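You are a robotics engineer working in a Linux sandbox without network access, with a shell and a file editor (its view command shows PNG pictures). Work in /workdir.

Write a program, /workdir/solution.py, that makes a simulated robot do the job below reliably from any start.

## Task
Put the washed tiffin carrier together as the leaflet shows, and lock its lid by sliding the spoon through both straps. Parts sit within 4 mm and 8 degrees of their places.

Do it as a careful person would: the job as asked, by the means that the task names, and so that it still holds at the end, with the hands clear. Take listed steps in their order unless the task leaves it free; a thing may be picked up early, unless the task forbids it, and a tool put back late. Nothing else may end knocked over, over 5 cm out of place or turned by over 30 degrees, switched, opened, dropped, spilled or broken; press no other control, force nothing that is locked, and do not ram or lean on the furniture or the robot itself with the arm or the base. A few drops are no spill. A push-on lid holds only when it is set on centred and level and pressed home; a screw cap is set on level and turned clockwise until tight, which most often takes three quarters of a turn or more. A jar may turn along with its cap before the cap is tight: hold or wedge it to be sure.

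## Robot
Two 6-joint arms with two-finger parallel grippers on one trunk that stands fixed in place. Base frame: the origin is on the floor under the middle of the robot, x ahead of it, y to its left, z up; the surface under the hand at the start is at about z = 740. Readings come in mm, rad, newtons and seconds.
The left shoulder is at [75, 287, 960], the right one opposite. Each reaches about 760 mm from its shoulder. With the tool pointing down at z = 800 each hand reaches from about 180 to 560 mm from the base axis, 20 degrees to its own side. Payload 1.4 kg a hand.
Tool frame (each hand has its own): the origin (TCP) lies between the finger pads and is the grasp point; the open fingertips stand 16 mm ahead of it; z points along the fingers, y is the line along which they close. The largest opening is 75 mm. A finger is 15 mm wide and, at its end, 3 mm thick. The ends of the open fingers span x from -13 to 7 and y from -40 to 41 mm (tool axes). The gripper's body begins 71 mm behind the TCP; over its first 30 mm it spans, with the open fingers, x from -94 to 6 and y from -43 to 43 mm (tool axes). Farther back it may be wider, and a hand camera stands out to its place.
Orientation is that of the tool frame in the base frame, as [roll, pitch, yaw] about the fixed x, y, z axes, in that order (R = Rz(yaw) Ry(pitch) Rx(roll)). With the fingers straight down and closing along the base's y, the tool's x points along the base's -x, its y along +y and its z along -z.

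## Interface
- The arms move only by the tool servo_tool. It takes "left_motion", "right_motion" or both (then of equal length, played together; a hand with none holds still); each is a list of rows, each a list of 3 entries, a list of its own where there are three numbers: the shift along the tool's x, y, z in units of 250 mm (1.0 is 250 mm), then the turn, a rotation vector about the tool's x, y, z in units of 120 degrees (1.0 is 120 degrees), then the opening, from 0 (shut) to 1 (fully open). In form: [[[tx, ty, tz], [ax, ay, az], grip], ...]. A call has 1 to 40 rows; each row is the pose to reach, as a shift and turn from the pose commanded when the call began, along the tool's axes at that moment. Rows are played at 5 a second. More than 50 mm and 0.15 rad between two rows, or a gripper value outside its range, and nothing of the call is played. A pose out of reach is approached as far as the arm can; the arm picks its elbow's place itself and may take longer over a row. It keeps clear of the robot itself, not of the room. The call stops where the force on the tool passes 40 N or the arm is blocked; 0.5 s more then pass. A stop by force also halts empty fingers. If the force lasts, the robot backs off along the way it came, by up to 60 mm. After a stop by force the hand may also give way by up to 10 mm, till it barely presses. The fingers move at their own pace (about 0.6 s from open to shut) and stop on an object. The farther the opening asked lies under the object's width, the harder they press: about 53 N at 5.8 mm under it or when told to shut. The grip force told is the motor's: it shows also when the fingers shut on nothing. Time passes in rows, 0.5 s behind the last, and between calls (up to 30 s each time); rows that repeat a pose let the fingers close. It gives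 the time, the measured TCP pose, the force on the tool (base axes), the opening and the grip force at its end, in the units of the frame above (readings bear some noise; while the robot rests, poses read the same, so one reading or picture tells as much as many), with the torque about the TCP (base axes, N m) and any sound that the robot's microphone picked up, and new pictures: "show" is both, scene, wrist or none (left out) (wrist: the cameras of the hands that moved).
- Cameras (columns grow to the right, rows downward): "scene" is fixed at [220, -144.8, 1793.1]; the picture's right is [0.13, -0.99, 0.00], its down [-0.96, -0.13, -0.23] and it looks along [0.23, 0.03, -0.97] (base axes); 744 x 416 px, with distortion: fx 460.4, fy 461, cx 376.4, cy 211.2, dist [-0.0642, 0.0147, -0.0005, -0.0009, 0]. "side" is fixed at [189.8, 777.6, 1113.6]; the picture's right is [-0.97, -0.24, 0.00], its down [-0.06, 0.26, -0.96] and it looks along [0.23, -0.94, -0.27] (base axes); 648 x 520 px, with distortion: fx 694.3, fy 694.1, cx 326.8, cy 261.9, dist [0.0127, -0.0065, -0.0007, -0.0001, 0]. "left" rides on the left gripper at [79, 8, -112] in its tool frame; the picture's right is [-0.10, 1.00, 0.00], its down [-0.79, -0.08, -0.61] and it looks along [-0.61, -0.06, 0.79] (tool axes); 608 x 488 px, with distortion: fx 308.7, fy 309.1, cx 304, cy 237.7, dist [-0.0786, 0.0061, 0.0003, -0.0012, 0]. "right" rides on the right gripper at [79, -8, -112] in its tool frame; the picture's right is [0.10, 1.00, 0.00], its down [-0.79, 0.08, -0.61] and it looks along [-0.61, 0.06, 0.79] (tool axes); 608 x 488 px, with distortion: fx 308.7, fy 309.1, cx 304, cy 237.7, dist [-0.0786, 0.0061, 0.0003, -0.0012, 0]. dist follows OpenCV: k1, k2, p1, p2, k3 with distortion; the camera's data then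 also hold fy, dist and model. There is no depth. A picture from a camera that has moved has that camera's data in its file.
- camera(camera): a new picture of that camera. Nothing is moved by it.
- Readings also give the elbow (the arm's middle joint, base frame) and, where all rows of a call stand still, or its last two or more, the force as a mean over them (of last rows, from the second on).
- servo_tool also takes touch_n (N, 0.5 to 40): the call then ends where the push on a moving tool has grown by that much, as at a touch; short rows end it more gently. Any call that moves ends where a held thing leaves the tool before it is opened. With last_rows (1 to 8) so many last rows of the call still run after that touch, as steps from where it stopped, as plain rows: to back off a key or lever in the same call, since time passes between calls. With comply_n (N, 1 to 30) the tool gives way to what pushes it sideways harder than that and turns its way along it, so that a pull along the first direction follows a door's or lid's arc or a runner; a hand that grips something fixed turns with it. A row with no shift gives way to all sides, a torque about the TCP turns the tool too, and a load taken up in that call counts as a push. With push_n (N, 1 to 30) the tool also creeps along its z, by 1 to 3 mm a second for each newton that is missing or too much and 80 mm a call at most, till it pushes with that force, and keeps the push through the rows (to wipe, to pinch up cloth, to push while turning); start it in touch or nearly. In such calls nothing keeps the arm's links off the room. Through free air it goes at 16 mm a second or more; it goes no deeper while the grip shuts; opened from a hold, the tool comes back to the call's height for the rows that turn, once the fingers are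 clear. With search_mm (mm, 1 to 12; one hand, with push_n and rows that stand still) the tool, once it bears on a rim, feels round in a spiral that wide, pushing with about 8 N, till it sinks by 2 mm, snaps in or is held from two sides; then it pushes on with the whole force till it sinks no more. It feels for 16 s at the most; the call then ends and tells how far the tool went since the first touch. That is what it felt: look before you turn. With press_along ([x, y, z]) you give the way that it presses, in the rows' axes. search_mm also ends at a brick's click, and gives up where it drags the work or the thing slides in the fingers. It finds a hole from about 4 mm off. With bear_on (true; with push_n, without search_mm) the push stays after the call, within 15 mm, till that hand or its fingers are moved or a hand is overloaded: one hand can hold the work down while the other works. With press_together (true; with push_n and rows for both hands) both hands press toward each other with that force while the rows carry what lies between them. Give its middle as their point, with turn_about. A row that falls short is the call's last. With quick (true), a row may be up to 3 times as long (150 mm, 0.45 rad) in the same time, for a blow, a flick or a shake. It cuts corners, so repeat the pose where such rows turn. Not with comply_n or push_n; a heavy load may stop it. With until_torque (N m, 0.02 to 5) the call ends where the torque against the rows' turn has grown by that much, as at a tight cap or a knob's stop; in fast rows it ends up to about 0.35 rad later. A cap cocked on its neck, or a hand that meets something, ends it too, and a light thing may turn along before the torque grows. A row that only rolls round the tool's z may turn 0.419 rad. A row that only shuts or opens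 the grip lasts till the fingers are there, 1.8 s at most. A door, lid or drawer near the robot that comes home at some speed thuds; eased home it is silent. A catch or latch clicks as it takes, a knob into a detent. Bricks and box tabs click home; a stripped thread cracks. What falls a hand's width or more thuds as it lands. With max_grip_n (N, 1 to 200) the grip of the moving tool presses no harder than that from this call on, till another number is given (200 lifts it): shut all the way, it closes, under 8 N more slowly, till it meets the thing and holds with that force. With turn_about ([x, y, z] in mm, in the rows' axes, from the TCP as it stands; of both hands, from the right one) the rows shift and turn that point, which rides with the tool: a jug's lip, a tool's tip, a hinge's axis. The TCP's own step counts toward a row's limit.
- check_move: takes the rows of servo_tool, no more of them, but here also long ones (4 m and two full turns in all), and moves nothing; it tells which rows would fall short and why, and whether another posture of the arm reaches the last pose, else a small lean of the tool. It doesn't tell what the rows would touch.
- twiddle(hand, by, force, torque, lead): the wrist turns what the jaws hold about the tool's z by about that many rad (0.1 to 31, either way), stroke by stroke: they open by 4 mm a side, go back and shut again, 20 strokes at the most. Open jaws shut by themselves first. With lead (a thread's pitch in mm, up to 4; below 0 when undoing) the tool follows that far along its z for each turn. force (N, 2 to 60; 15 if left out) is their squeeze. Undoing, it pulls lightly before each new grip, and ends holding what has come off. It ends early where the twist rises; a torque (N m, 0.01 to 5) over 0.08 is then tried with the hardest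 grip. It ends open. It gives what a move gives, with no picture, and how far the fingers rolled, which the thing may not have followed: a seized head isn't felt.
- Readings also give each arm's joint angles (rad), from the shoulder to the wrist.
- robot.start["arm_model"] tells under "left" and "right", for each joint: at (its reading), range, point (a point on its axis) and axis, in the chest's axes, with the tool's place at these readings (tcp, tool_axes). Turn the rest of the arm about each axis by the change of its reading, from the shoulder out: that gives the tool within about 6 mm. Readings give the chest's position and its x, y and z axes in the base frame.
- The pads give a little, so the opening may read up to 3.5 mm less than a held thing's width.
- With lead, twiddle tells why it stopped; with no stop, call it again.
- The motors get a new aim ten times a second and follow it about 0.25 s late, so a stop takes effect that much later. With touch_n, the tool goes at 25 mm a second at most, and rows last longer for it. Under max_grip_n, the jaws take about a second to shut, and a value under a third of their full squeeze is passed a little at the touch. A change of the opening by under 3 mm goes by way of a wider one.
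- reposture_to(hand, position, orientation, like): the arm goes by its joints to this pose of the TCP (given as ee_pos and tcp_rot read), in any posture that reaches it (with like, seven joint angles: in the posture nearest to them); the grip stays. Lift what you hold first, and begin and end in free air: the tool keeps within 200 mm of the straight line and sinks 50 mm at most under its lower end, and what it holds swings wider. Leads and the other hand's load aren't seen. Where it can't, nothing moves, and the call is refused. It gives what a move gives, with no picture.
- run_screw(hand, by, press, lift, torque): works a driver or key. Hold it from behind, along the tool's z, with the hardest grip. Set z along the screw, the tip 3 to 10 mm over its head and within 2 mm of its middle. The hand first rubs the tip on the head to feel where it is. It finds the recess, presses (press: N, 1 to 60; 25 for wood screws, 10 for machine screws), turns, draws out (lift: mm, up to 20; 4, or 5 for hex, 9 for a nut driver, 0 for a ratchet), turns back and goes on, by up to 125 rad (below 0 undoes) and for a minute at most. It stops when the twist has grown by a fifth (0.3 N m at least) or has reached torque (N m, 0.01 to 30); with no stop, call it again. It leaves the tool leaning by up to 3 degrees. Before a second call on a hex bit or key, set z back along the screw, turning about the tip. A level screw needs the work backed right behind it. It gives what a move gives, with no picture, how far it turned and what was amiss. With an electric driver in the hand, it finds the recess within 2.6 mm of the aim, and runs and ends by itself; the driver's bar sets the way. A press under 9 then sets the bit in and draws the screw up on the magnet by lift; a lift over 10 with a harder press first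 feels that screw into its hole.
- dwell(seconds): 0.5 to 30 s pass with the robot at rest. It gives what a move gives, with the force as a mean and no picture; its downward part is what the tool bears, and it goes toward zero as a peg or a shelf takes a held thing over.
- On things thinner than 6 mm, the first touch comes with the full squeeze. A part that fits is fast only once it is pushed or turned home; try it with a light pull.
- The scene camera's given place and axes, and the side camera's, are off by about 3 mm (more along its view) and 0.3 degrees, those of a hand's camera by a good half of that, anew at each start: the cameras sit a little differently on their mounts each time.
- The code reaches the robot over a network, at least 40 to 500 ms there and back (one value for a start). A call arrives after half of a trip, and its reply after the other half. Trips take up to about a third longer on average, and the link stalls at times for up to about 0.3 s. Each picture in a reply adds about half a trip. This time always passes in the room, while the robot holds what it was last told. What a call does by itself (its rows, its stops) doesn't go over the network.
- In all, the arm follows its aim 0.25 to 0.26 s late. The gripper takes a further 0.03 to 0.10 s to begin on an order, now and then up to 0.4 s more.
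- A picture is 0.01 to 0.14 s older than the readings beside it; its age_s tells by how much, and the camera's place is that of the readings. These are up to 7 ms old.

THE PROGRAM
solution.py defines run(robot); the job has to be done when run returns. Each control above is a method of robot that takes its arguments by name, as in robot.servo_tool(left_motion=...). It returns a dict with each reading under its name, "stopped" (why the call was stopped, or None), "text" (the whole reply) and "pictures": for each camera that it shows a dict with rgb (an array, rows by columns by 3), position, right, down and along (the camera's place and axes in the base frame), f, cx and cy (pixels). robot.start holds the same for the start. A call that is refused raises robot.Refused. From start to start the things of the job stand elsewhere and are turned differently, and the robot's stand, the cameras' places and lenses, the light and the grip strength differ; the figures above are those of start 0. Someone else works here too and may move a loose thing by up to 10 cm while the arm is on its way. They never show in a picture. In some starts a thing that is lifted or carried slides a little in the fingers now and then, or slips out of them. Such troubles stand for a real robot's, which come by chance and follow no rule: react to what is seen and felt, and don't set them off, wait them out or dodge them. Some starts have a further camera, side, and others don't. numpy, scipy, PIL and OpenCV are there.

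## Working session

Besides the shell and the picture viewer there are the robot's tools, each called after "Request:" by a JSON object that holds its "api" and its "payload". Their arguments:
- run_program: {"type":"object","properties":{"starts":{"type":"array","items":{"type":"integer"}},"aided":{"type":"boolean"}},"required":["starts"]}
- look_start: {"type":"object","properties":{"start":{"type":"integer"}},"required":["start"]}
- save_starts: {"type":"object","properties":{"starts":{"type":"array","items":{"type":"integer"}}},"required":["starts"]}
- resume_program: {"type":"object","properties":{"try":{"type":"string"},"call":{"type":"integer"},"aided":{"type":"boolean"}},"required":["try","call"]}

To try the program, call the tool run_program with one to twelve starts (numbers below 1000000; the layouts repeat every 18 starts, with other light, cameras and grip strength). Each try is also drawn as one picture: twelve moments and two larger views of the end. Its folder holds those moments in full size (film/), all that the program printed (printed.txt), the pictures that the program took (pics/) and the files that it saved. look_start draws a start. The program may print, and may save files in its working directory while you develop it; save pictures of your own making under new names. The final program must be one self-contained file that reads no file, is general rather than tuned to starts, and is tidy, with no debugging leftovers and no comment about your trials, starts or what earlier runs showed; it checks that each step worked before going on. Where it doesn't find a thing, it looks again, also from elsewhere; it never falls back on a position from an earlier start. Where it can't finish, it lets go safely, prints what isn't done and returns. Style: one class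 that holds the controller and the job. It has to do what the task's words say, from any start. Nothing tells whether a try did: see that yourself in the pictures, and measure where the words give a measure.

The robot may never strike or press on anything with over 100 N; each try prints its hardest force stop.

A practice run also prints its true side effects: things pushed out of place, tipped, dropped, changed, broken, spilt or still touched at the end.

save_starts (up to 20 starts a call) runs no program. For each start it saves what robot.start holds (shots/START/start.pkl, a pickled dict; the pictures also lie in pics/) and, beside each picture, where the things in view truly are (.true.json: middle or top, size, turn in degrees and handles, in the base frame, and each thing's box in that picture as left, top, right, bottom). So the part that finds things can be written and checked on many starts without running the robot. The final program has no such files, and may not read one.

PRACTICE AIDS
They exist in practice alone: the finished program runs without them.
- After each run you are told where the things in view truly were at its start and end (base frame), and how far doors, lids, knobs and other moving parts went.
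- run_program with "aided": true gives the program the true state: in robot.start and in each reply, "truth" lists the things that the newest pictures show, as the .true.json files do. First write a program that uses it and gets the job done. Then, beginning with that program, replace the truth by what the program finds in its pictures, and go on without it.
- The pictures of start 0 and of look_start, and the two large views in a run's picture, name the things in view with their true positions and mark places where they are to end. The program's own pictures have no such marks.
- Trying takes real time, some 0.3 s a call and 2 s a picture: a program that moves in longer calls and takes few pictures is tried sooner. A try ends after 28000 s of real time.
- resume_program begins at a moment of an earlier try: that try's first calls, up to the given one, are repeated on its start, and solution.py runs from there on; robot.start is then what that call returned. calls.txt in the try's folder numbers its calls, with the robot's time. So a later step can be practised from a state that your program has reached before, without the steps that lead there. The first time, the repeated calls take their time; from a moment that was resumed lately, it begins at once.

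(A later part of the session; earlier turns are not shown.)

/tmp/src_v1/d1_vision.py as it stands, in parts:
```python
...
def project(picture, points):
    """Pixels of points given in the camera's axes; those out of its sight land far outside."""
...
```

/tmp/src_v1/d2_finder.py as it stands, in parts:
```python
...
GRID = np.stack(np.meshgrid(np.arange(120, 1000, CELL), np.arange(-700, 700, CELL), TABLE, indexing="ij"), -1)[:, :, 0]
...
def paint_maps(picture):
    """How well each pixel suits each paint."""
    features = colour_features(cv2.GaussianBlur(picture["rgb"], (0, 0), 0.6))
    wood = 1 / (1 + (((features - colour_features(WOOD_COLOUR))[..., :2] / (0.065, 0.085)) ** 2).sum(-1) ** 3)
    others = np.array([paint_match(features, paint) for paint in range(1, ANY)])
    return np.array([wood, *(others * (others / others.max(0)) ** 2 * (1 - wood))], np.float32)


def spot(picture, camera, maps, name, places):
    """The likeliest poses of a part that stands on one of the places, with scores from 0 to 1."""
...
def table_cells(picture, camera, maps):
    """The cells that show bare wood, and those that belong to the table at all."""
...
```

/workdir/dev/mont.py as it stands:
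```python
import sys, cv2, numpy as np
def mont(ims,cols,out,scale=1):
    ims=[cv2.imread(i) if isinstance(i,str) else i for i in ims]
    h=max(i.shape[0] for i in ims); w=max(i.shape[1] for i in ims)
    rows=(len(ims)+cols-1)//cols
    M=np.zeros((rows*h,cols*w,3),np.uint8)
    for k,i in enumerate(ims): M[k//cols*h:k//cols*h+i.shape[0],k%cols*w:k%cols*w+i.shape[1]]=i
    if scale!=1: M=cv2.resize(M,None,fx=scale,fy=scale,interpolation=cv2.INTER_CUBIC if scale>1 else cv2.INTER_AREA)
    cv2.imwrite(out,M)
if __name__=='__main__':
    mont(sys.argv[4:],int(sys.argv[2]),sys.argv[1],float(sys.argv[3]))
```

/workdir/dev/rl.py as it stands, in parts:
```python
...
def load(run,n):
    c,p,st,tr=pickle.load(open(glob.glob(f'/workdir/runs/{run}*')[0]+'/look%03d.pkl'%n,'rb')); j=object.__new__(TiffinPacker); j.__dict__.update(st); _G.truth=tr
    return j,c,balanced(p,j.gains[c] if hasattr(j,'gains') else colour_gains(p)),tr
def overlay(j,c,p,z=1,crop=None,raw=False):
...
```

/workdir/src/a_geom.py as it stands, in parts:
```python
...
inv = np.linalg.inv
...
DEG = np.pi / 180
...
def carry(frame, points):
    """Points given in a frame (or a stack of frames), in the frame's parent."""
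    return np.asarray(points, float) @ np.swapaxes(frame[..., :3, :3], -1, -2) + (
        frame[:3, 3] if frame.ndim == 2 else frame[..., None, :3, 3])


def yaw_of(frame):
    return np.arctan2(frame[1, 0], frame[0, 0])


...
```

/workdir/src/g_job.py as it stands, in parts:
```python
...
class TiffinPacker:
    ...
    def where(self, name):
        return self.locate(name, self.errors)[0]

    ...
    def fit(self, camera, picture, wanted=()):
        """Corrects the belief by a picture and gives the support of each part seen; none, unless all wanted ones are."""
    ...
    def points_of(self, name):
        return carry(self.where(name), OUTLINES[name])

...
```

```bash
cd /workdir && cat src/f_plan.py && cat dev/debug.py dev/ev.sh dev/rl.py dev/ed.py dev/build.py
```

```text
# ---------------------------------------------------------------- grasps and room

TINS = ("green", "yellow", "red")
ORDER = ("green", "rack", "yellow", "divider", "red", "cup", "lid", "spoon")
SEATS = dict(zip(ORDER, (3.9, 10.9, 45.5, 52.5, 87.1, 94.1, 128.7, 140.2)))  # heights in the frame
STRAP_TOP, STRAP_OUTSIDE, STRAP_INSIDE = 161.0, 65.0, 62.1
EAR_UNDERSIDE = {"green": 35.7, "yellow": 35.7, "red": 35.7, "lid": 6.4}
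SPOON_TIP, SLOT_PLAY, REST_HEIGHT = 81.5, 1.9, 16.0
SPOON_START = SPOON_TIP + STRAP_OUTSIDE + 22
# The radius within which no other part stands; the parts that are easiest to tell come first.
CORES = {"spoon": 0, "divider": 10, "cup": 18, "lid": 45, "green": 45, "yellow": 45, "red": 45, "rack": 40, "frame": 40}


def outline(shape):
    """Points on a shape's edges, some 6 mm apart."""
    points = shape.edges.reshape(-1, 3)
    return points[np.unique((points // 6).astype(int), axis=0, return_index=True)[1]]


OUTLINES = {name: outline(shape) for name, shape in SHAPES.items()}
SIZES = {name: SimpleNamespace(low=points.min(0), high=points.max(0), radius=norm(points[:, :2], axis=1).max())
         for name, points in OUTLINES.items()}
SPOON_REST = outline(mesh([box(-42, 79, -14, 14, -16, 3, WOOD)]))
HAND_BULK = np.array(list(itertools.product((-105, -55, 0, 55, 105), (-55, 0, 55), (-220, -160, -100)))
                     + list(itertools.product((-60, 0), (-55, 0, 55), (-50, 10))))
FINGERTIPS = np.array(list(itertools.product((-2, 6), (-20, 20), [16])))
TRUNK = np.array([(x, y, z) for x, z in ((60, 860), (105, 860), (150, 860), (150, 833)) for y in range(-460, 461, 12)]
                 + [ROOT[hand] + point for hand in HANDS for z in range(-80, 21, 25) for point in rings([48], z)])
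WEIGHTS = dict(zip(("frame", *ORDER), (2.7, 1.1, 0.5, 1.1, 0.2, 1.1, 0.1, 0.9, 0.2)))  # N


def on_table(name, x, y, yaw):
    return shift(x, y, TABLE) @ turn(z=yaw) @ (shift(z=1.4) @ turn(y=-0.016) if name == "spoon" else np.eye(4))


def grasps(name):
    """The ways to hold a part: the tool's pose on it, the opening to come with, and how much each is disliked."""
    found = []

    def add(place, headings, opening, cost=0.0, tilts=range(0, 56, 8), best=24, leans=(0,)):
        for heading, tilt, lean in itertools.product(headings, tilts, leans):
            hold = pose(place) @ turn(z=heading * DEG) @ turn(x=lean * DEG) @ shift(0.15 * tilt - 9) @ pointing(0, tilt * DEG)
            found.append((hold, opening, cost + ((tilt - best) / 20) ** 2 + (lean / 5) ** 2))

    if name in TINS:
        for side, off in itertools.product((90, 270), range(-60, 61, 10)):
            add(rings([53.8], 41, [side + off])[0], (side + off - 90, side + off + 90), 24, (off / 30) ** 2)
    elif name == "frame":
        for x in (-63.5, 63.5):
            add((x, 0, 135), (-90, 90), 36)
    elif name == "rack":
        add((0, 0, 28), range(0, 360, 15), 34)
    elif name == "divider":
        for arm in (0, 120, 240):
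            add(rings([27], 26, [arm])[0], (arm,), 20, best=16)
            add(rings([33], 26, [arm])[0], (arm + 180,), 20, 2, best=16)
    elif name == "cup":
        add((0, 0, 26), range(0, 360, 15), 66)
    elif name == "lid":
        add((0, 0, 39), (-90, 90), 40)
        add((0, 0, 39), (0, 180), 68, 0.7)
    else:
        for opening, cost in ((52, 0), (46, 0.7), (41, 2)):
            add((101, 0, 7), (180,), opening, cost, (12, 21, 30, 36), 30, range(-12, 13, 4))
        add((103, 0, 15), (0, 180), 48, 5, (12, 21, 30), 30)
        for x in (15, 55):
            add((x, 0, 15), (0, 180), 24, 6, (0, 10, 20), 10)
    return SimpleNamespace(**dict(zip(("holds", "openings", "costs"), map(np.array, zip(*found)))))


def beyond(values, low, high):
    return np.maximum(low - values, values - high)


def hand_gap(points, opening, roll):
    """How far points in the tool's axes are from the fingers, the body, the wrist and the camera."""
    x, y, z = points.T
    side = abs(y) - opening / 2
    out, across = np.sin(roll) * y - np.cos(roll) * (x + 44), np.cos(roll) * y + np.sin(roll) * (x + 44)
    solids = [(beyond(side, 0, np.interp(-z, (-16, 10, 40, 60), (3, 7, 19, 25))), beyond(z, -60, 16),
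               np.maximum(beyond(x, -95, 6), 0.67 * (1.1 * z - 25 - x))),
              (beyond(x, -95, 7), abs(y) - max(43, opening / 2 + 26), beyond(z, -90, -53)),
              (np.hypot(x + 44, y) - 33, beyond(z, -260, -85)),
              (beyond(out, 0, 85), abs(across) - 31, beyond(z, -195, -95)),
              (beyond(x, -15, 86), abs(y) - 12, beyond(z, -129, -112)),
              (np.hypot(x - 86, z + 122) - 17, abs(y) - 22)]
    return np.sqrt(np.min([sum(np.maximum(d, 0) ** 2 for d in solid) for solid in solids], 0))


def part_gap(points, name):
    """How far points in a part's axes are from the drum or box that it fits in."""
    size = SIZES[name]
    x, y, z = beyond(points, size.low, size.high).T
    flat = np.maximum.reduce([x, y, norm(points[:, :2], axis=1) - size.radius, 0 * x])
    return np.hypot(flat, np.maximum(z, 0))


def room(tool, roll, opening, obstacles, load=None):
    """The gap between a hand, with the (name, pose) of what it carries, and the table or the nearest obstacle."""
    near = carry(inv(tool), obstacles[(abs(obstacles - carry(tool, (0, 0, -60))) < (230, 230, 260)).all(1)])
    gap = min(hand_gap(near, opening, roll).min(initial=99), carry(tool, (86, 0, -122))[2] - 20 - TABLE)
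    if load:
        gap = part_gap(carry(inv(load[1]), near), load[0]).min(initial=gap)
    return gap


def trunk_slack(hand, joints, opening):
    """By how much the robot, which spares its own trunk, would let a hand come nearer to it."""
    return hand_gap(carry(inv(forward(hand, joints)), TRUNK), opening, joints[5]).min() - 11


def strain(joints):
    """A cost for coming near the joints' ends or for stretching out; endless for a posture that cannot be reached."""
    spare = leeway(joints)
    cost = ((np.maximum(0.25 - spare, 0) / 0.16) ** 2 + (np.maximum(0.09 - spare, 0) / 0.03) ** 2
            + (np.maximum(1.05 - joints[..., 2], 0) / 0.22) ** 2)
    return np.where(spare > 0.02, cost, np.inf)


def footprint(points):
    """The cells inside the hull of some points."""
    cells = np.zeros(GRID.shape[:2], np.uint8)
    index = np.rint((points[:, 1::-1] - GRID[0, 0, 1::-1]) / CELL).astype(np.int32)
    return cv2.fillConvexPoly(cells, cv2.convexHull(index), 1) > 0


def clutter(bare):
    """Points on whatever else stands on or behind the table, taken to be the taller the wider it is."""
    behind_front_edge = np.cumsum(bare, 0) > 5
    depth = ndimage.distance_transform_edt(ndimage.binary_opening(behind_front_edge & ~bare), CELL)
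    tops = GRID + np.multiply.outer(np.minimum(15 + 3.5 * depth, 70 + 1.7 * depth), (0, 0, 1))
    return tops[::3, ::3][((depth > 0) & (depth < 125))[::3, ::3]]




# ======== development logging
import pickle as _pk, time as _tm, traceback as _tb
_TN={'tiffin frame':'frame','green tin':'green','yellow tin':'yellow','red tin':'red','rice rack':'rack','divider':'divider','sauce cup':'cup','tiffin lid':'lid','long spoon':'spoon'}
_G=SimpleNamespace(f=None,depth=0,pics=[],conf=[],truth={},calls=0,sends=[],last={})
def _say(*a):
    if _G.f is None: _G.f=open('log.txt','w')
    print(' '*_G.depth+' '.join(str(x) for x in a),file=_G.f,flush=True)
def _f(v,d=1): return '['+' '.join('%.*f'%(d,x) for x in np.ravel(v))+']'
def _p(T): return _f(T[:3,3])+_f(rotvec(T)/DEG)
def _arg(a):
    if isinstance(a,(str,int,float)): return a if not isinstance(a,float) else round(a,1)
    if isinstance(a,np.ndarray) and a.shape==(4,4): return _f(a[:3,3],0)
    if isinstance(a,list) and a and isinstance(a[0],str): return ','.join(a)
    return ''
def _wrap(n):
    f=getattr(TiffinPacker,n)
    def g(self,*a,**k):
        _say('>',n,*[_arg(x) for x in a],'c%d t%.0f'%(_G.calls,self.reading['t'])); _G.depth+=1
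        try: return f(self,*a,**k)
        except RuntimeError as e:
            if not hasattr(e,'said'): e.said=1; _say('!!',e)
            raise
        finally: _G.depth-=1
    setattr(TiffinPacker,n,g)
for _n in 'survey find search pick set_down thread lower slide install station_frame recover inspect'.split():
    if hasattr(TiffinPacker,_n): _wrap(_n)
_conf=support
def support(trust,*a):
    r=_conf(trust,*a); o=trust[a[0]>57]; _G.conf.append((len(trust),trust.mean() if len(trust) else 0,o.mean() if len(o) else 0,r>SEEN)); return r
def _tp(t):
    n=_TN[t['name']]; T=shift(t['centre'][0],t['centre'][1],t['centre'][2]-(SIZES[n].high[2]+SIZES[n].low[2])/2)@turn(z=t['yaw']*DEG)
    return T@shift(-11.7 if n=='divider' else -21 if n=='spoon' else 0)
_B=TiffinPacker
class TiffinPacker(_B):
    def picture(self,c):
        self.note(self.robot.dwell(seconds=0.5)); r=self.robot.camera(camera=c); _G.calls+=2; p=r['pictures'][c]; p['n']=len(_G.pics)
        _G.truth={_TN[t['name']]:t for t in r.get('truth') or [] if t['name'] in _TN}
        for n,t in _G.truth.items():
            o=_G.last.get(n); par=self.parents.get(n)
            if o and o[1] not in HANDS and par not in HANDS and (norm(np.array(o[0]['centre'])-t['centre'])>8 or abs(t['tilt']-o[0]['tilt'])>10): _say('JUMP',n,o[0]['centre'],o[0]['yaw'],'->',t['centre'],t['yaw'],t['tilt'])
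            _G.last[n]=(t,par)
        st={k:v for k,v in self.__dict__.items() if k!='robot' and not callable(v)}; st['reading']={k:v for k,v in self.reading.items() if k!='pictures'}
        _pk.dump((c,p,st,_G.truth),open('look%03d.pkl'%p['n'],'wb')); _G.pics.append(c)
        return balanced(p,self.gains[c])
    def fit(self,c,p,wanted=()):
        _G.conf=[]; r=_B.fit(self,c,p,wanted); names=self.known()
        s=' '.join('%s%s%d/%.0f/%.0f'%(n[:3],':' if ok else '?',k,100*m,100*o) for n,(k,m,o,ok) in zip(names,_G.conf[-len(names):]) if k>=10 and n not in self.done and (n in wanted or not ok or not wanted))
        _say('fit#%d'%p.get('n',-1),c,'OK' if r else 'FAIL',s)
        for n in wanted:
            if r and c!='scene' and self.parents[n] and (n!='lid' or 'lid' not in self.done):
                o=['  ',n]
                if self.parents[n] in HANDS: o+=['hold',_f(inv(self.poses[n])[:3,3]),'lean %.1f'%(lean_of(self.where(n))/DEG)]
                if n!='frame' and norm(self.in_frame(n)[:2,3])<(200 if n=='spoon' else 30):
                    o+=['rel',_p(shift(z=-SEATS[n])@self.in_frame(n)),'frame',_f(self.where('frame')[:3,3])]
                    if n in _G.truth and 'frame' in _G.truth:
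                        T=shift(z=-SEATS[n])@inv(_tp(_G.truth['frame']))@_tp(_G.truth[n])
                        if np.cos(_G.truth['frame']['yaw']*DEG-yaw_of(self.where('frame')))<0: T=turn(z=np.pi)@T
                        o+=['TRUE',_f(T[:3,3]),'yaw %.0f'%(wrap(yaw_of(T),2*np.pi/FOLDS[n])/DEG)]
                if n in _G.truth: o+=['tilt',_G.truth[n].get('tilt')]
                _say(*o)
        return r
    def send(self,h,c):
        try: _B.send(self,h,c)
        finally:
            r=self.reading
            if r['stopped'] and self.load(h): _say('STOP at',_p(self.where(self.load(h))))
            if 'out of reach' in r['text']: _say('REACH',[l[:220] for l in r['text'].split('\n') if 'out of reach' in l])
            _G.calls+=(len(c)+39)//40
            if r.get('sound') or r.get('sounds'): _say('SOUND',r.get('sound') or r.get('sounds'))
    def follow(self,h,way,learn=True):
        q0=self.joints[h].copy(); c0=self.commands[h].copy(); _B.follow(self,h,way,learn)
        _G.sends.append((h,len(way),learn and h not in self.jolted,self.load(h) and (self.load(h),self.poses[self.load(h)]),q0,c0,np.array(way[-1]),self.commands[h].copy(),self.joints[h].copy(),np.array(way)))
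    def settle(self,h,tool,spot,tol,tries=8):
        def m(): T=inv(spot)@self.where(h)@inv(tool)@spot; return _p(T)
        a=m(); n=len(_G.sends); _B.settle(self,h,tool,spot,tol,tries); n=len(_G.sends)-n
        _say('settle',a,*(['x%d'%n,m()] if n else []))
    def put(self,h,name,goal,tolerance=None,*a,**k):
        _B.put(self,h,name,goal,tolerance,*a,**k)
        if tolerance is None: _say('put',_p(inv(goal)@self.where(name)),'F',self.reading[h+'_force'])
    def grip(self,h,o):
        _B.grip(self,h,o); _say('grip',h,o,'->',self.reading[h+'_grip_width'],self.reading[h+'_grasp_force'])
    def plan(self,name,source,goals):
        t=_tm.process_time(); r=_B.plan(self,name,source,goals)
        if source is None or np.allclose(source,self.where(name)): _say('plan',name,*(('%.1f'%r.cost,r.hand,_f(r.hold[:3,3],0),'tilt %.0f'%(180-lean_of(r.hold)/DEG),_f(r.goal[:3,3],0)) if r else [None]),'%.1fs'%(_tm.process_time()-t))
        return r
def run(robot):
    if 'RESUME' in globals():
        job=object.__new__(TiffinPacker); job.__dict__.update(_pk.loads(RESUME)); job.robot=robot; job.survey=lambda:0; job.station_frame=lambda:1; job.done=[n for n in ORDER if job.parents[n]=="frame"]
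    else: job=TiffinPacker(robot)
    try: job.run()
    except Exception: _say(_tb.format_exc()); print(_tb.format_exc()[-200:])
    _say('END t',job.reading['t'],'cpu',round(_tm.process_time()),'pics',len(_G.pics),job.done); _pk.dump(_G.sends,open('sends.pkl','wb'))
for d in runs/$1*; do echo "== $d"; grep -n "JUMP\|!!\|REACH\|STOP\|SOUND\|fit#.*\(left\|right\) FAIL\|END\|Error" $d/log.txt | sed 's/: */:/' | awk '{k=$1; sub(/^[0-9]*:/,"",k); if(k!=p || k !~ /fit#|REACH/) print; p=k}' | cut -c1-${2:-130} | head -${3:-14}; done
# replay looks: python3 dev/rl.py RUN n[,n..] [crop x0,y0,x1,y1] [zoom] [raw]
import sys,os,glob,pickle
os.environ['OPENBLAS_NUM_THREADS']='1'; sys.path.insert(0,'/workdir/dev')
from mont import mont
os.makedirs('/tmp/off',exist_ok=True); os.chdir('/tmp/off')
exec(''.join(open(f).read() for f in sorted(glob.glob('/workdir/src/*.py')))+open('/workdir/dev/debug.py').read())
np.set_printoptions(suppress=True,linewidth=200,precision=2)
def load(run,n):
    c,p,st,tr=pickle.load(open(glob.glob(f'/workdir/runs/{run}*')[0]+'/look%03d.pkl'%n,'rb')); j=object.__new__(TiffinPacker); j.__dict__.update(st); _G.truth=tr
    return j,c,balanced(p,j.gains[c] if hasattr(j,'gains') else colour_gains(p)),tr
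def overlay(j,c,p,z=1,crop=None,raw=False):
    im=cv2.resize(p["rgb"][:,:,::-1].clip(0,255).astype(np.uint8),None,fx=z,fy=z,interpolation=cv2.INTER_CUBIC)
    if not raw and j.known():
        e=j.expect(c,p,j.errors)[0]
        for a,b in e.pixels:
            a,b=a*.7+b*.3,a*.3+b*.7
            cv2.line(im,tuple(np.round(((a+.5)*z-.5)*16).astype(int)),tuple(np.round(((b+.5)*z-.5)*16).astype(int)),(255,255,0),1,cv2.LINE_AA,4)
    if crop: im=im[int(crop[1]*z):int(crop[3]*z),int(crop[0]*z):int(crop[2]*z)]
    return im
if __name__=='__main__' and len(sys.argv)>2 and sys.argv[0].endswith('rl.py'):
    A=sys.argv; crop=eval(A[3]) if len(A)>3 else None; z=float(A[4]) if len(A)>4 else 1; ims=[]
    for n in A[2].split(','):
        j,c,p,tr=load(A[1],int(n))
        if 'raw' not in A: j.fit(c,p)
        ims.append(overlay(j,c,p,z,crop,'raw' in A))
    mont(ims,min(len(ims),max(1,1650//ims[0].shape[1])),'/workdir/v/a.png')
import glob
def rep(a,b,n=1):
    hits=[f for f in glob.glob('/workdir/src/*.py')+['/workdir/dev/debug.py'] if a in open(f).read()]
    assert len(hits)==1,(hits,a[:80]); s=open(hits[0]).read(); assert n==0 or s.count(a)==n,(s.count(a),a[:80])
    open(hits[0],'w').write(s.replace(a,b))
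def redef(name,new):
    """replace a function or method by name"""
    import re
    for f in glob.glob('/workdir/src/*.py'):
        s=open(f).read(); m=re.search(r'^( *)def %s\(.*\n(?:(?:\1 .*)?\n)*'%name,s,re.M)
        if m:
            open(f,'w').write(s[:m.start()]+(new.strip('\n')+('\n\n' if m.group(1) and not s[m.end():].startswith('def ') else '\n\n\n') if new else '')+s[m.end():]); return
    assert 0,name
import glob,sys,pickle
s=''.join(open(f).read() for f in sorted(glob.glob('/workdir/src/*.py')))
if 'final' not in sys.argv: s+=open('/workdir/dev/debug.py').read()
if 'resume' in sys.argv:
    d=glob.glob(f'/workdir/runs/{sys.argv[2]}*')[0]; n=int(sys.argv[3])
    s+='RESUME=%r\n'%pickle.dumps(pickle.load(open(d+'/look%03d.pkl'%n,'rb'))[2])
    print(d.split('/')[-1],'call',[l for l in open(d+'/calls.txt') if 'camera' in l][n].strip())
open('/workdir/solution.py','w').write(s); compile(s,'solution.py','exec'); print(len(s.splitlines()),'lines')
```

```bash
cd /workdir && cat src/d1_vision.py src/d2_finder.py; cat src/c1_shapes.py
```

```text
# ---------------------------------------------------------------- edges in pictures

STEP = 0.5  # px between the samples of a profile across an edge
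SEEN, LIKELY, SURE = 0.46, 0.6, 0.74  # support for a part: enough where it is expected, enough anywhere, beyond doubt


def camera_pose(picture):
    axes = np.array([picture["right"], picture["down"], picture["along"]], float).T
    return pose(picture["position"], Rotation.from_matrix(axes).as_matrix())


def project(picture, points):
    """Pixels of points given in the camera's axes; those out of its sight land far outside."""
    depth = np.maximum(points[..., 2], 1e-3)
    x, y = np.clip(points[..., 0] / depth, -3, 3), np.clip(points[..., 1] / depth, -3, 3)
    k1, k2, p1, p2, k3 = picture.get("dist", np.zeros(5))
    r2 = np.minimum(x * x + y * y, 2.5)
    radial = 1 + r2 * (k1 + r2 * (k2 + r2 * k3))
    u = x * radial + 2 * p1 * x * y + p2 * (r2 + 2 * x * x)
    v = y * radial + p1 * (r2 + 2 * y * y) + 2 * p2 * x * y
    return np.stack([picture["f"] * u + picture["cx"], picture.get("fy", picture["f"]) * v + picture["cy"]], -1)


def in_picture(picture, pixels, margin=3):
    rows, columns = picture["rgb"].shape[:2]
    return ((pixels > margin) & (pixels < (columns - 1 - margin, rows - 1 - margin))).all(-1)


def sample(image, pixels):
    flat = pixels.reshape(-1, 2).astype(np.float32)
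    sheet = np.pad(flat, ((0, 256 - len(flat) % 256), (0, 0))).reshape(-1, 256, 2)
    values = cv2.remap(image, sheet, None, cv2.INTER_LINEAR, borderMode=cv2.BORDER_REPLICATE)
    return values.reshape(sheet.size // 2, -1)[:len(flat)].reshape(pixels.shape[:-1] + image.shape[2:])


def cast(bodies, rays):
    """Depth, paint, normal and body that each ray (z = 1) meets first; bodies are (mesh, pose in the camera)."""
    depth, paint = np.full(len(rays), 1e5), np.full(len(rays), ANY)
    normal, owner = np.zeros((len(rays), 3)), np.full(len(rays), -1)
    for k, (shape, where) in enumerate(bodies):
        faces, normals = carry(where, shape.faces), shape.normals @ where[:3, :3].T
        offsets = (faces[:, 0] * normals).sum(1)
        front = (offsets < 0) & (faces[..., 2].max(1) > 5)
        if not front.any():
            continue
        faces, normals, offsets = faces[front], normals[front], offsets[front]
        flat = (faces[..., :2] / np.maximum(faces[..., 2:], 1)).reshape(-1, 2)
        near = np.flatnonzero(((rays[:, :2] > flat.min(0)) & (rays[:, :2] < flat.max(0))).all(1))
        walls = np.cross(faces, np.roll(faces, 1, 1)).astype(np.float32)
        some = rays[near].astype(np.float32)
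        inside = np.logical_and.reduce([some @ walls[:, i].T >= -1e-3 for i in range(4)])
        ray, face = np.nonzero(inside)
        ray = near[ray]
        hit = offsets[face] / np.minimum((rays[ray] * normals[face]).sum(1), -1e-9)
        np.minimum.at(depth, ray, hit)
        ray, face = ray[hit <= depth[ray]], face[hit <= depth[ray]]
        paint[ray], normal[ray], owner[ray] = shape.paints[front][face], normals[face], k
    return depth, paint, normal, owner


def visible_edges(picture, bodies, screens=()):
    """The pieces of the bodies' edges that the picture should show, with the paint on either side."""
    ends, owner, radius = [], [], []
    for k, (shape, where) in enumerate(bodies):
        front = ((inv(where)[:3, 3] - shape.faces[:, 0]) * shape.normals).sum(1) > 0
        one, two = front[shape.first], front[shape.second]
        plain = (one & (shape.paints[shape.first] != ANY)) | (two & (shape.paints[shape.second] != ANY))
        chosen = np.flatnonzero(((one != two) | shape.sharp) & plain)
        ends.append(carry(where, shape.edges[chosen]))
        owner.append(np.full(len(chosen), k))
        radius.append(norm(shape.edges[chosen].mean(1)[:, :2], axis=1))
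    ends, owner, radius = np.concatenate(ends), np.concatenate(owner), np.concatenate(radius)
    pixels = project(picture, ends)
    keep = (in_picture(picture, pixels) & (ends[..., 2] > 25)).all(1) & (norm(pixels[:, 1] - pixels[:, 0], axis=1) > 1.2)
    ends, owner, radius, pixels = ends[keep], owner[keep], radius[keep], pixels[keep]
    flat = ends / ends[..., 2:]
    across = np.cross((0, 0, 1), unit(flat[:, 1] - flat[:, 0])) / picture["f"]
    points = np.einsum("pe,nec->npc", [[0.8, 0.2], [0.2, 0.8]], ends)
    rays = (points / points[..., 2:])[:, :, None] + np.multiply.outer(across, [-2.4, -1.2, -0.05, 0.05, 1.2, 2.4]).transpose(0, 2, 1)[:, None]
    depth, paint, normal, met = (a.reshape(rays.shape[:3] + a.shape[1:])
                                 for a in cast([*bodies, *screens], rays.reshape(-1, 3)))
    behind = depth - points[..., 2:]
    free = (behind[..., 2:4].max(2) > -0.5) & (met < len(bodies)).all(2) & (met == owner[:, None, None]).any(2)
    flush = (normal[:, :, [0, 2, 3]] * normal[:, :, [2, 3, 5]]).sum(3) > 0.8
    alike = (paint[..., 2] == paint[..., 3]) | np.isin(paint[..., 2:4], (STEEL, STRAP)).all(2)
    faint = alike & (abs(behind[..., 2:4]).max(2) < 4) & (flush[..., 1] | ~flush[..., 0] | ~flush[..., 2])
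    keep = (free & ~faint).all(1)
    middle, pixels = ends[keep].mean(1), pixels[keep]
    along = pixels[:, 1] - pixels[:, 0]
    across = unit(along)[:, ::-1] * (-1, 1)
    moved = project(picture, middle[:, None] + 0.01 * np.eye(3)) - project(picture, middle)[:, None]
    return SimpleNamespace(middle=middle, pixels=pixels, along=along, across=across, owner=owner[keep],
                           pull=np.einsum("nkc,nc->nk", moved, across) / 0.01, paints=paint[keep, 0][:, [1, 4]],
                           radius=radius[keep])


def colour_features(rgb):
    logs = np.log(rgb + 12.0)
    return np.stack([logs[..., 0] - logs[..., 1], logs[..., 2] - logs[..., 1], np.minimum(logs.max(-1), 5.4)], -1)


def edge_candidates(picture, edges, reach):
    """For each piece, the offsets and merits of the edges that are seen across it."""
    offsets = np.arange(-reach - 2, reach + 2.1, STEP)
    points = edges.pixels[:, :1] + np.linspace(0.1, 0.9, 7)[:, None] * edges.along[:, None]
    pixels = points[:, :, None] + offsets[:, None] * edges.across[:, None, None]
    profile = sample(picture["rgb"], pixels).mean(1)
    slope = norm(ndimage.gaussian_filter1d(profile, 1.0, axis=1, order=1), axis=2) / STEP
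    before, after = np.roll(slope, 1, 1), np.roll(slope, -1, 1)
    peak = (slope > before) & (slope >= after) & (abs(offsets) <= reach) & in_picture(picture, pixels[:, 3], 1)
    place = offsets + STEP * 0.5 * (after - before) / np.maximum(2 * slope - before - after, 1e-6)
    contrast = slope / (profile.mean(2) + 40)
    merit = peak * contrast ** 2 / (contrast ** 2 + 0.09 ** 2)
    merit *= np.minimum(1, 2.5 * slope / (ndimage.maximum_filter1d(slope, 11, axis=1) + 1e-6)) ** 2
    features = colour_features(profile)
    for side, roll in ((0, 3), (1, -3)):
        merit *= 0.15 + 0.85 * np.roll(paint_match(features, edges.paints[:, side, None]), roll, 1)
    best = np.argsort(-merit, axis=1)[:, :3 + reach // 6]
    merit = np.take_along_axis(merit, best, 1)
    return np.where(merit > 0, np.take_along_axis(place, best, 1), 0), merit


def paint_match(features, paints):
    """How well colours suit paints, from 0 to 1."""
    off = features - PAINT_MEAN[paints]
    return 1 / (1 + (np.einsum("...i,...ij->...j", off, PAINT_WEIGHT[paints]) ** 2).sum(-1) ** 2 / 64)


def match_edges(design, offsets, merits, weights, origin, tries, widths):
    """The most likely z, a standard normal, where design @ (z - origin) should equal one offset of each row."""
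    strength, axes = np.linalg.eigh(design.T @ design)
    axes = axes.T[::-1][:max(1, (strength > 0.04).sum())]
    small = (design @ axes.T).astype(np.float32)
    aims = (offsets + (design @ origin)[:, None]).astype(np.float32)
    merits, weights = merits.astype(np.float32), weights.astype(np.float32)
    guess = np.random.default_rng(len(design)).standard_normal((tries, len(axes))).astype(np.float32)
    guess[:, 8:] *= 0.5
    guess[0] = axes @ origin
    for width in widths:
        for _ in range(5):
            miss = aims - (guess @ small.T)[..., None]
            share = merits * np.exp(np.maximum(-0.5 * (miss / width) ** 2, -30))
            total = share.sum(2) + 0.12
            trust = weights * (1 - 0.12 / total)
            stiffness = (small.T * trust.mean(0)) @ small / width ** 2 + np.eye(len(axes))
            force = (weights * (share * miss).sum(2) / total) @ small / width ** 2 - guess
            score = np.log(total) @ weights - 0.5 * (guess ** 2).sum(1)
            guess = guess + (force @ inv(stiffness)).astype(np.float32)
        order = np.argsort(-score)
        guess, trust = guess[order], trust[order]
        seen = guess[:80] @ small.T
        twin = np.triu(abs(seen[:, None] - seen).max(2) < 0.4 * width, 1).any(0)
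        guess = guess[:80][~twin][:max(4, len(guess) // 3)]
    return guess[0] @ axes, trust[0] / weights


def support(trust, radius, stands_free):
    """The share of a part's edges that were met; its ears, straps, knob or bowl have to be met as well."""
    bands = [(radius > 57, 0.11), (radius > 85, 0.2), ((radius < 30) & stands_free, 0.2)]
    shares = [trust[band].mean() + grace for band, grace in bands if band.sum() >= 6]
    return min([trust.mean(), *shares]) if len(trust) >= 10 else 0


# ---------------------------------------------------------------- finding the parts by their colours

WOOD_COLOUR = np.array([140, 115, 89], np.float32)
CELL = 4.0
GRID = np.stack(np.meshgrid(np.arange(120, 1000, CELL), np.arange(-700, 700, CELL), TABLE, indexing="ij"), -1)[:, :, 0]


def rings(radii, z, angles=range(0, 360, 30)):
    return np.array([(r * np.cos(a * DEG), r * np.sin(a * DEG), z) for r in radii for a in angles])


def landmarks(name):
    """Lots of points that show a known paint from anywhere above: those that tell a part's place, and its yaw."""
    beside = [a for a in range(0, 360, 30) if a % 180]
    if name == "frame":
        return ([(STEEL, rings([4, 20, 44], 4)), (WOOD, rings([58], 2, beside)), (STEEL, rings([3], 22))],
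                [(STEEL, rings([54, 58], 4, [-5, 0, 5, 175, 180, 185])),
                 (STRAP, np.concatenate([rings([63.5], z, [0, 180]) for z in range(10, 150, 20)]))])
    if name == "rack":
        return ([(STEEL, rings([27, 45], 7)), (WOOD, rings([58], 4, range(0, 360, 15))),
                 (BLACK, np.concatenate([rings([2], z, [0, 120, 240]) for z in (18, 28)]))], [])
    if name == "divider":
        return ([(BLUE, rings([3], 22))],
                [(BLUE, rings(range(12, 48, 5), 15, [0, 120, 240])), (WOOD, rings([30, 45], 10, [60, 180, 300]))])
    if name == "cup":
        return [(ORANGE, rings([8, 16, 22], 27)), (WOOD, rings([35], 15))], []
    if name == "lid":
        return ([(CREAM, rings([40, 50], 10)), (WOOD, rings([64], 5, beside)), (BLACK, rings([3], 41))],
                [(BLACK, rings([7, 14, 21], 41, [80, 100, 260, 280])),
                 (STEEL, rings([58, 69], 10, [-9, 0, 9, 171, 180, 189]))])
    if name == "spoon":
        return ([(PINK, rings([1], 4))],
                [(PINK, rings(range(-75, 80, 10), 4, [0])), (PINK, rings([12], 3) + (101, 0, 0))])
    return ([(CREAM, rings([8, 28, 46], 46)), (WOOD, rings([72], 25, beside)),
             (GREEN + TINS.index(name), rings([55], 43, range(0, 360, 15)))],
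            [(STEEL, rings([64, 69], 40, [-10, -8, 8, 10, 170, 172, 188, 190]))])


def glimpse(picture, camera, image, points):
    """An image's values where some points of the base frame show in the picture; zero outside it."""
    pixels = project(picture, carry(inv(camera), points))
    return sample(image, pixels) * in_picture(picture, pixels, 0).reshape(pixels.shape[:-1] + (1,) * (image.ndim - 2))


def colour_gains(picture):
    """The gains that take a camera's colour cast away, as told by the wood, the warmest large thing in view."""
    colours = glimpse(picture, camera_pose(picture), cv2.blur(picture["rgb"], (3, 3)), GRID[50:120, 100:280]).reshape(-1, 3)
    gains = np.log(WOOD_COLOUR / np.r_[colours[colours.min(1) > 25], [WOOD_COLOUR]])
    casts = gains - gains.mean(1, keepdims=True)
    cast = np.percentile(casts[:, 2] - casts[:, 0], 78) * np.array([-0.5, 0, 0.5])
    for _ in range(5):
        near = np.argsort(norm(casts - cast, axis=1))[:len(casts) // 3 + 1]
        cast = np.median(casts[near], 0)
    return np.exp(np.clip(cast, -0.15, 0.15) + 0.6 * np.median(gains[near].mean(1))).astype(np.float32)


def balanced(picture, gains):
    return {**picture, "rgb": np.minimum(picture["rgb"] * gains, 255 * gains.min())}


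def paint_maps(picture):
    """How well each pixel suits each paint."""
    features = colour_features(cv2.GaussianBlur(picture["rgb"], (0, 0), 0.6))
    wood = 1 / (1 + (((features - colour_features(WOOD_COLOUR))[..., :2] / (0.065, 0.085)) ** 2).sum(-1) ** 3)
    others = np.array([paint_match(features, paint) for paint in range(1, ANY)])
    return np.array([wood, *(others * (others / others.max(0)) ** 2 * (1 - wood))], np.float32)


def spot(picture, camera, maps, name, places):
    """The likeliest poses of a part that stands on one of the places, with scores from 0 to 1."""
    def score(lots, yaws):
        shares = [glimpse(picture, camera, maps[paint], places[:, None, None] + points @ about(2, -yaws)).mean(2)
                  for paint, points in lots]
        return np.exp(np.log(np.array(shares) + 0.03).mean(0))

    round_lots, other_lots = landmarks(name)
    places = places[np.argsort(-score(round_lots, np.zeros(1))[:, 0])[:500]]
    yaws = np.arange(0, 2 * np.pi / FOLDS[name] - 0.01, (3 if name == "spoon" else 6) * DEG)
    scores, found = score(round_lots + other_lots, yaws), []
    while len(found) < 4 and scores.max() > 0.4:
        place, yaw = np.unravel_index(scores.argmax(), scores.shape)
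        found.append((scores.max(), pose(places[place]) @ turn(z=yaws[yaw])))
        scores[norm(places - places[place], axis=1) < 30] = 0
    return found


def tin_at(picture, camera, where):
    """Which tin stands at a pose, by the hue of its rim."""
    rim = colour_features(glimpse(picture, camera, picture["rgb"], carry(where, rings([53.9], 45.7, range(0, 360, 6)))))
    return TINS[np.argmax(unit(PAINT_MEAN[[GREEN, YELLOW, RED], :2]) @ rim.mean(0)[:2])]


def table_cells(picture, camera, maps):
    """The cells that show bare wood, and those that belong to the table at all."""
    wood = ndimage.binary_opening(ndimage.uniform_filter(glimpse(picture, camera, maps[WOOD], GRID), 3) > 0.5)
    labels, _ = ndimage.label(ndimage.binary_dilation(wood, iterations=4))
    wood &= labels == np.bincount(labels[wood], minlength=1).argmax()
    near = ndimage.distance_transform_edt(~wood, CELL) < 130
    return wood, ndimage.distance_transform_edt(near, CELL) > 115


def ears(top):
    span = (top - 4, top, STEEL, ANY)
    return around([box(53.5, 60.5, -14.5, 14.5, *span), box(66.5, 71.5, -14.5, 14.5, *span),
                   box(60.5, 66.5, 10.5, 14.5, *span), box(60.5, 66.5, -14.5, -10.5, *span)], 2)


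def tin(paint):
    profile = [(0, 0), (50, 0), (50, 4.2), (55, 4.2), (55, 45.7), (52.7, 45.7), (52.7, 7), (0, 7)]
    return [lathe(profile, [ANY] * 3 + [paint] * 2 + [CREAM] * 2, 40), *ears(39.7)]


def strap():
    x = (62.1, 65)
    return [box(49, 62.1, -8.9, 8.9, 0, 3.9, STEEL, ANY),
            box(*x, -8.9, -5.75, 0, 152, STRAP), box(*x, 5.75, 8.9, 0, 152, STRAP),
            box(*x, -5.75, 5.75, 0, 140.2, STEEL, STRAP), box(*x, -5.75, 5.75, 147.5, 152, STRAP),
            block(plate(*x, -8.9, 8.9, 152), plate(*x, -4, 4, 160.8), STEEL, STRAP)]


def spoon():
    tip = [[(-81.5, -1.5, z), (-71.5, -4.2, z), (-71.5, 4.2, z), (-81.5, 1.5, z)] for z in (0, 3.9)]
    return [box(-71.5, 81, -4.2, 4.2, 0, 3.9, PINK), block(*tip, PINK),
            lathe([(0, -3), (9.1, -1.7), (15, 1.5), (16.6, 4.4), (0, 4.4)], [PINK] * 4, 24, 1.4, 101)]


SHAPES = {name: mesh(solids) for name, solids in {
    "frame": [lathe([(0, 0), (50.1, 0), (50.1, 3.9), (0, 3.9)], [ANY, ANY, STEEL], 40), *around(strap(), 2)],
    "green": tin(GREEN),
    "rack": [lathe([(0, 5), (49.7, 5), (49.7, 6.9), (0, 6.9)], [ANY, ANY, STEEL], 40),
             lathe([(0, 6.9), (6.6, 6.9), (6.6, 30.8), (0, 30.8)], [BLACK] * 3, 14)],
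    "yellow": tin(YELLOW),
    "divider": [lathe([(0, 0), (6.4, 0), (6.4, 30.9), (0, 30.9)], [BLUE] * 3, 14),
                *around([box(6, 49.2, -1.5, 1.5, 0, 25.7, BLUE)], 3)],
    "red": tin(RED),
    "cup": [lathe([(0, 0), (21, 0), (25.2, 28.2), (23.1, 28.2), (20, 2.1), (0, 2.1)], [ORANGE] * 5, 28)],
    "lid": [lathe([(0, 0), (50, 0), (50, 5), (54.6, 5), (54.6, 9.6), (0, 9.6)], [ANY] * 4 + [CREAM], 40), *ears(10.4),
            box(-8.5, 8.5, -24.4, 24.4, 35, 43.1, BLACK), *around([box(-7.8, 7.8, 21, 24, 9.6, 35, ANY)], 2)],
    "spoon": spoon(),
}.items()}
# In how many equal steps round its axis each part looks the same.
FOLDS = {"frame": 2, "green": 2, "rack": 72, "yellow": 2, "divider": 3, "red": 2, "cup": 72, "lid": 2, "spoon": 1}
```

```bash
cd /workdir && ls runs | tail -15; head -60 runs/027_start13/log.txt | cut -c1-190
```

```text
021_start5
022_start5
023_start5
024_start5
025_start5
026_start5
027_start1
027_start13
027_start14
027_start15
027_start16
027_start17
027_start2
027_start23
027_start3
> survey c0 t0
 > find frame,green,rack,yellow,divider,red,cup,lid,spoon c0 t0
  > search scene  frame,green,rack,yellow,divider,red,cup,lid,spoon c4 t10
   fit#0 scene OK rac:57/88/0
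   fit#0 scene OK spo:58/88/88
   fit#0 scene OK lid:83/88/89
   fit#0 scene OK div:49/86/0
   fit#0 scene OK cup:57/82/0
   fit#0 scene OK gre:137/78/88
   fit#0 scene OK red:126/83/89
   fit#0 scene OK yel:135/79/88
   fit#0 scene OK fra:133/49/55
   fit#0 scene OK fra:126/49/57
   fit#0 scene OK fra:133/49/55
   fit#0 scene FAIL fra?131/42/47
   fit#0 scene FAIL fra?133/40/40
   fit#0 scene OK fra:133/46/49
  fit#1 left OK gre:41/74/86 rac:58/88/0 yel:118/75/87 div:54/85/0 red:56/65/88 cup:60/74/0 lid:84/78/76 spo:58/87/87
  > search left  frame c7 t24
   fit#1 left OK gre:41/74/86 rac:58/88/0 yel:118/75/87 div:55/85/0 red:56/67/88 cup:60/75/0 lid:84/78/76 spo:58/87/87
   fit#1 left FAIL fra?19/33/19
   fit#1 left FAIL fra?130/13/13
   fit#1 left FAIL fra?27/30/42
   fit#1 left FAIL 
   fit#1 left FAIL fra?19/33/19
   fit#1 left FAIL fra?130/13/13
   fit#1 left FAIL fra?27/30/42
   fit#1 left FAIL 
  fit#2 right OK gre:136/80/88 rac:49/88/0 yel:51/77/81 div:62/82/0 red:41/79/0 cup:60/81/0 lid:87/87/85 spo:59/86/87
  > search right  frame c11 t39
   fit#2 right OK gre:136/81/88 rac:49/88/0 yel:51/78/78 div:62/83/0 red:41/79/0 cup:60/81/0 lid:87/87/85 spo:59/87/87
   fit#2 right OK fra:103/84/83
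 fit#3 left OK fra:44/85/83 gre:43/70/85 rac:57/88/0 yel:116/76/87 div:55/85/0 red:54/68/88 cup:60/75/0 lid:84/78/76 spo:58/87/87
 fit#4 right OK fra:101/85/83 gre:134/81/88 rac:49/88/0 yel:48/79/86 div:61/83/0 red:42/75/0 cup:61/81/0 lid:87/88/87 spo:59/87/87
> install green c19 t62
 > station_frame c19 t62
  > pick divider  c19 t62
   plan divider 0.8 left [-11 -19 26] tilt 24 [384 192 740] 0.1s
   JUMP frame [596.0, 137.0, 820.0] 165.0 -> [582.0, 76.0, 820.0] 163.0 0
   fit#5 left OK fra?47/8/10 div:66/82/0
   fit#6 left OK fra?37/12/16 div:64/80/0
   settle [1.3 3.6 -0.9][-0.4 0.4 0.1] x1 [-1.0 0.6 -0.5][0.4 -0.1 -0.3]
   settle [-1.4 0.8 -1.2][0.2 0.0 -0.2]
   grip left 0 -> 2.0 58.1
   fit#7 left OK fra?36/12/12 div:46/81/0
      divider hold [-12.1 -19.4 27.1] lean 0.7 tilt 1
  plan divider 0.6 left [-12 -19 27] tilt 24 [384 192 740] 0.0s
  > set_down divider  c32 t90
   fit#8 left OK div:46/79/0
      divider hold [-12.2 -19.4 27.0] lean 1.7 tilt 1
   settle [-2.0 1.2 -0.2][0.1 0.2 0.3] x1 [-0.5 0.3 -0.2][-0.2 -0.2 -0.8]
   put [-0.5 0.6 1.7][-0.0 0.0 -0.1] F [-1.0, -0.8, 1.9]
   grip left 20 -> 20.0 0.1
   fit#9 left OK div:60/83/0
  > pick cup  c42 t113
   plan cup 0.7 left [-3 3 26] tilt 32 [344 -92 740] 0.2s
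   JUMP frame [582.0, 76.0, 820.0] 163.0 -> [629.0, 46.0, 820.0] -161.0 0
   fit#10 left OK cup:80/67/0
   JUMP frame [629.0, 46.0, 820.0] -161.0 -> [629.0, 57.0, 820.0] -171.0 0
   fit#11 left OK cup:70/70/0
```

```bash
cd /workdir && python3 - <<'E'
s=open('dev/rl.py').read()
s=s.replace("glob.glob(f'/workdir/runs/{run}*')[0]+'/look","sorted(glob.glob(f'/workdir/runs/{run}*'),key=len)[0]+'/look")
open('dev/rl.py','w').write(s)
s=open('dev/build.py').read()
s=s.replace("glob.glob(f'/workdir/runs/{sys.argv[2]}*')[0]","sorted(glob.glob(f'/workdir/runs/{sys.argv[2]}*'),key=len)[0]")
open('dev/build.py','w').write(s)
E
cat > /tmp/a.py <<'E'
exec(open('/workdir/dev/rl.py').read())
j,c,p,tr=load('027_start13',0)
j2,_,_,_=load('027_start13',4)
j2.joints=j.joints
print(j2.where('frame')[:3,3],tr['frame'])
b=tr['frame']['box']
crop=(b[0]-30,max(0,b[1]-20),b[2]+30,b[3]+20)
mont([overlay(j2,c,p,6,crop,True),overlay(j2,c,p,6,crop)],2,'/workdir/v/a.png')
E
python3 /tmp/a.py
```

```text
[598.09 136.67 739.98] {'name': 'tiffin frame', 'centre': [596.0, 137.0, 820.0], 'size': [130.0, 100.0, 161.0], 'yaw': 165.0, 'tilt': 0, 'foot_top_z': [740.0, 901.0]}Traceback (most recent call last):
  File "/tmp/a.py", line 6, in <module>
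    b=tr['frame']['box']
      ~~~~~~~~~~~^^^^^^^
KeyError: 'box'
```

View /workdir/v/a.png

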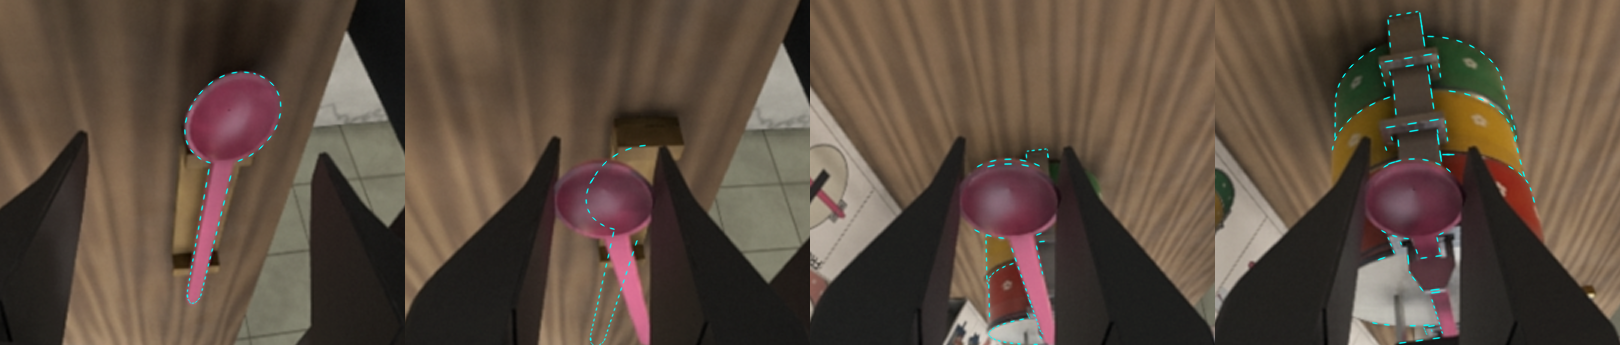

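```bash
cd /workdir && cat > /tmp/a.py <<'E'
exec(open('/workdir/dev/rl.py').read())
j,c,p,tr=load('027_start13',0)
j2,_,_,_=load('027_start13',4)
j2.joints=j.joints
px=project(p,carry(inv(j2.where('scene camera')),j2.points_of('frame')))
b=[*px.min(0),*px.max(0)]
crop=(b[0]-40,max(0,b[1]-20),b[2]+40,b[3]+20)
mont([overlay(j2,c,p,6,crop,True),overlay(j2,c,p,6,crop)],2,'/workdir/v/b.png')
E
python3 /tmp/a.py
```

```text
(no output)
```

View /workdir/v/b.png

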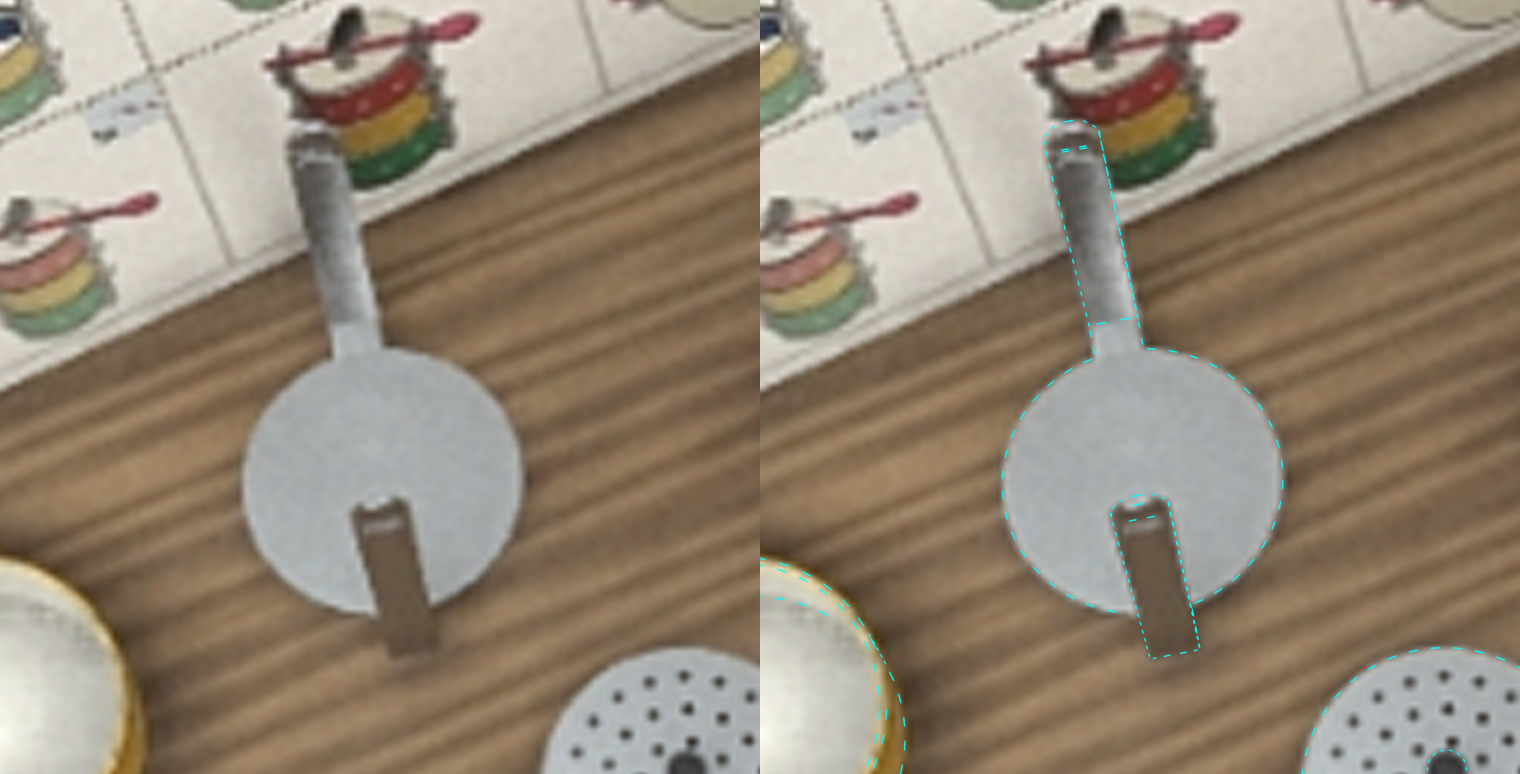

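```bash
cd /workdir && cat > /tmp/a.py <<'E'
exec(open('/workdir/dev/rl.py').read())
for run in ('027_start13','027_start1'):
    j,c,p,tr=load(run,0)
    eye=j.where('scene camera'); maps=paint_maps(p); wood,table=table_cells(p,eye,maps)
    print(tr['frame'])
    for s,w in spot(p,eye,maps,'frame',GRID[table]): print(round(s,2),w[:3,3],yaw_of(w)/DEG)
    j2,_,_,_=load(run,4)
    j2.joints=j.joints
    print(j2.fit('scene',p))
E
python3 /tmp/a.py
```

```text
{'name': 'tiffin frame', 'centre': [596.0, 137.0, 820.0], 'size': [130.0, 100.0, 161.0], 'yaw': 165.0, 'tilt': 0, 'foot_top_z': [740.0, 901.0]}
0.87 [612. 124. 740.] 0.0
0.74 [ 576. -184.  740.] 36.0
0.73 [624. 156. 740.] 150.0
0.72 [ 552. -208.  740.] 66.0
{'frame': np.float64(0.8283492809845842), 'green': np.float64(0.7786029387004565), 'rack': np.float64(0.882125754042152), 'yellow': np.float64(0.797612665477577), 'divider': np.float64(0.8434420169314234), 'red': np.float64(0.8339514421221185), 'cup': np.float64(0.8148734908239379), 'lid': np.float64(0.8795071617527007), 'spoon': np.float64(0.8810536456689739)}
{'name': 'tiffin frame', 'centre': [596.0, 62.0, 820.0], 'size': [130.0, 100.0, 161.0], 'yaw': -161.0, 'tilt': 0, 'foot_top_z': [740.0, 901.0]}
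0.86 [620.  60. 740.] 36.0
0.84 [608.  88. 740.] 6.0
0.77 [ 432. -188.  740.] 162.00000000000003
0.76 [ 528. -204.  740.] 0.0
{'frame': np.float64(0.8325121502082503), 'green': np.float64(0.7894273943731253), 'rack': np.float64(0.8855624202252015), 'yellow': np.float64(0.7913044311384582), 'divider': np.float64(0.8422887910964162), 'red': np.float64(0.7830480589128264), 'cup': np.float64(0.7700103152324754), 'lid': np.float64(0.8866037423930758), 'spoon': np.float64(0.8720021765682808)}
```

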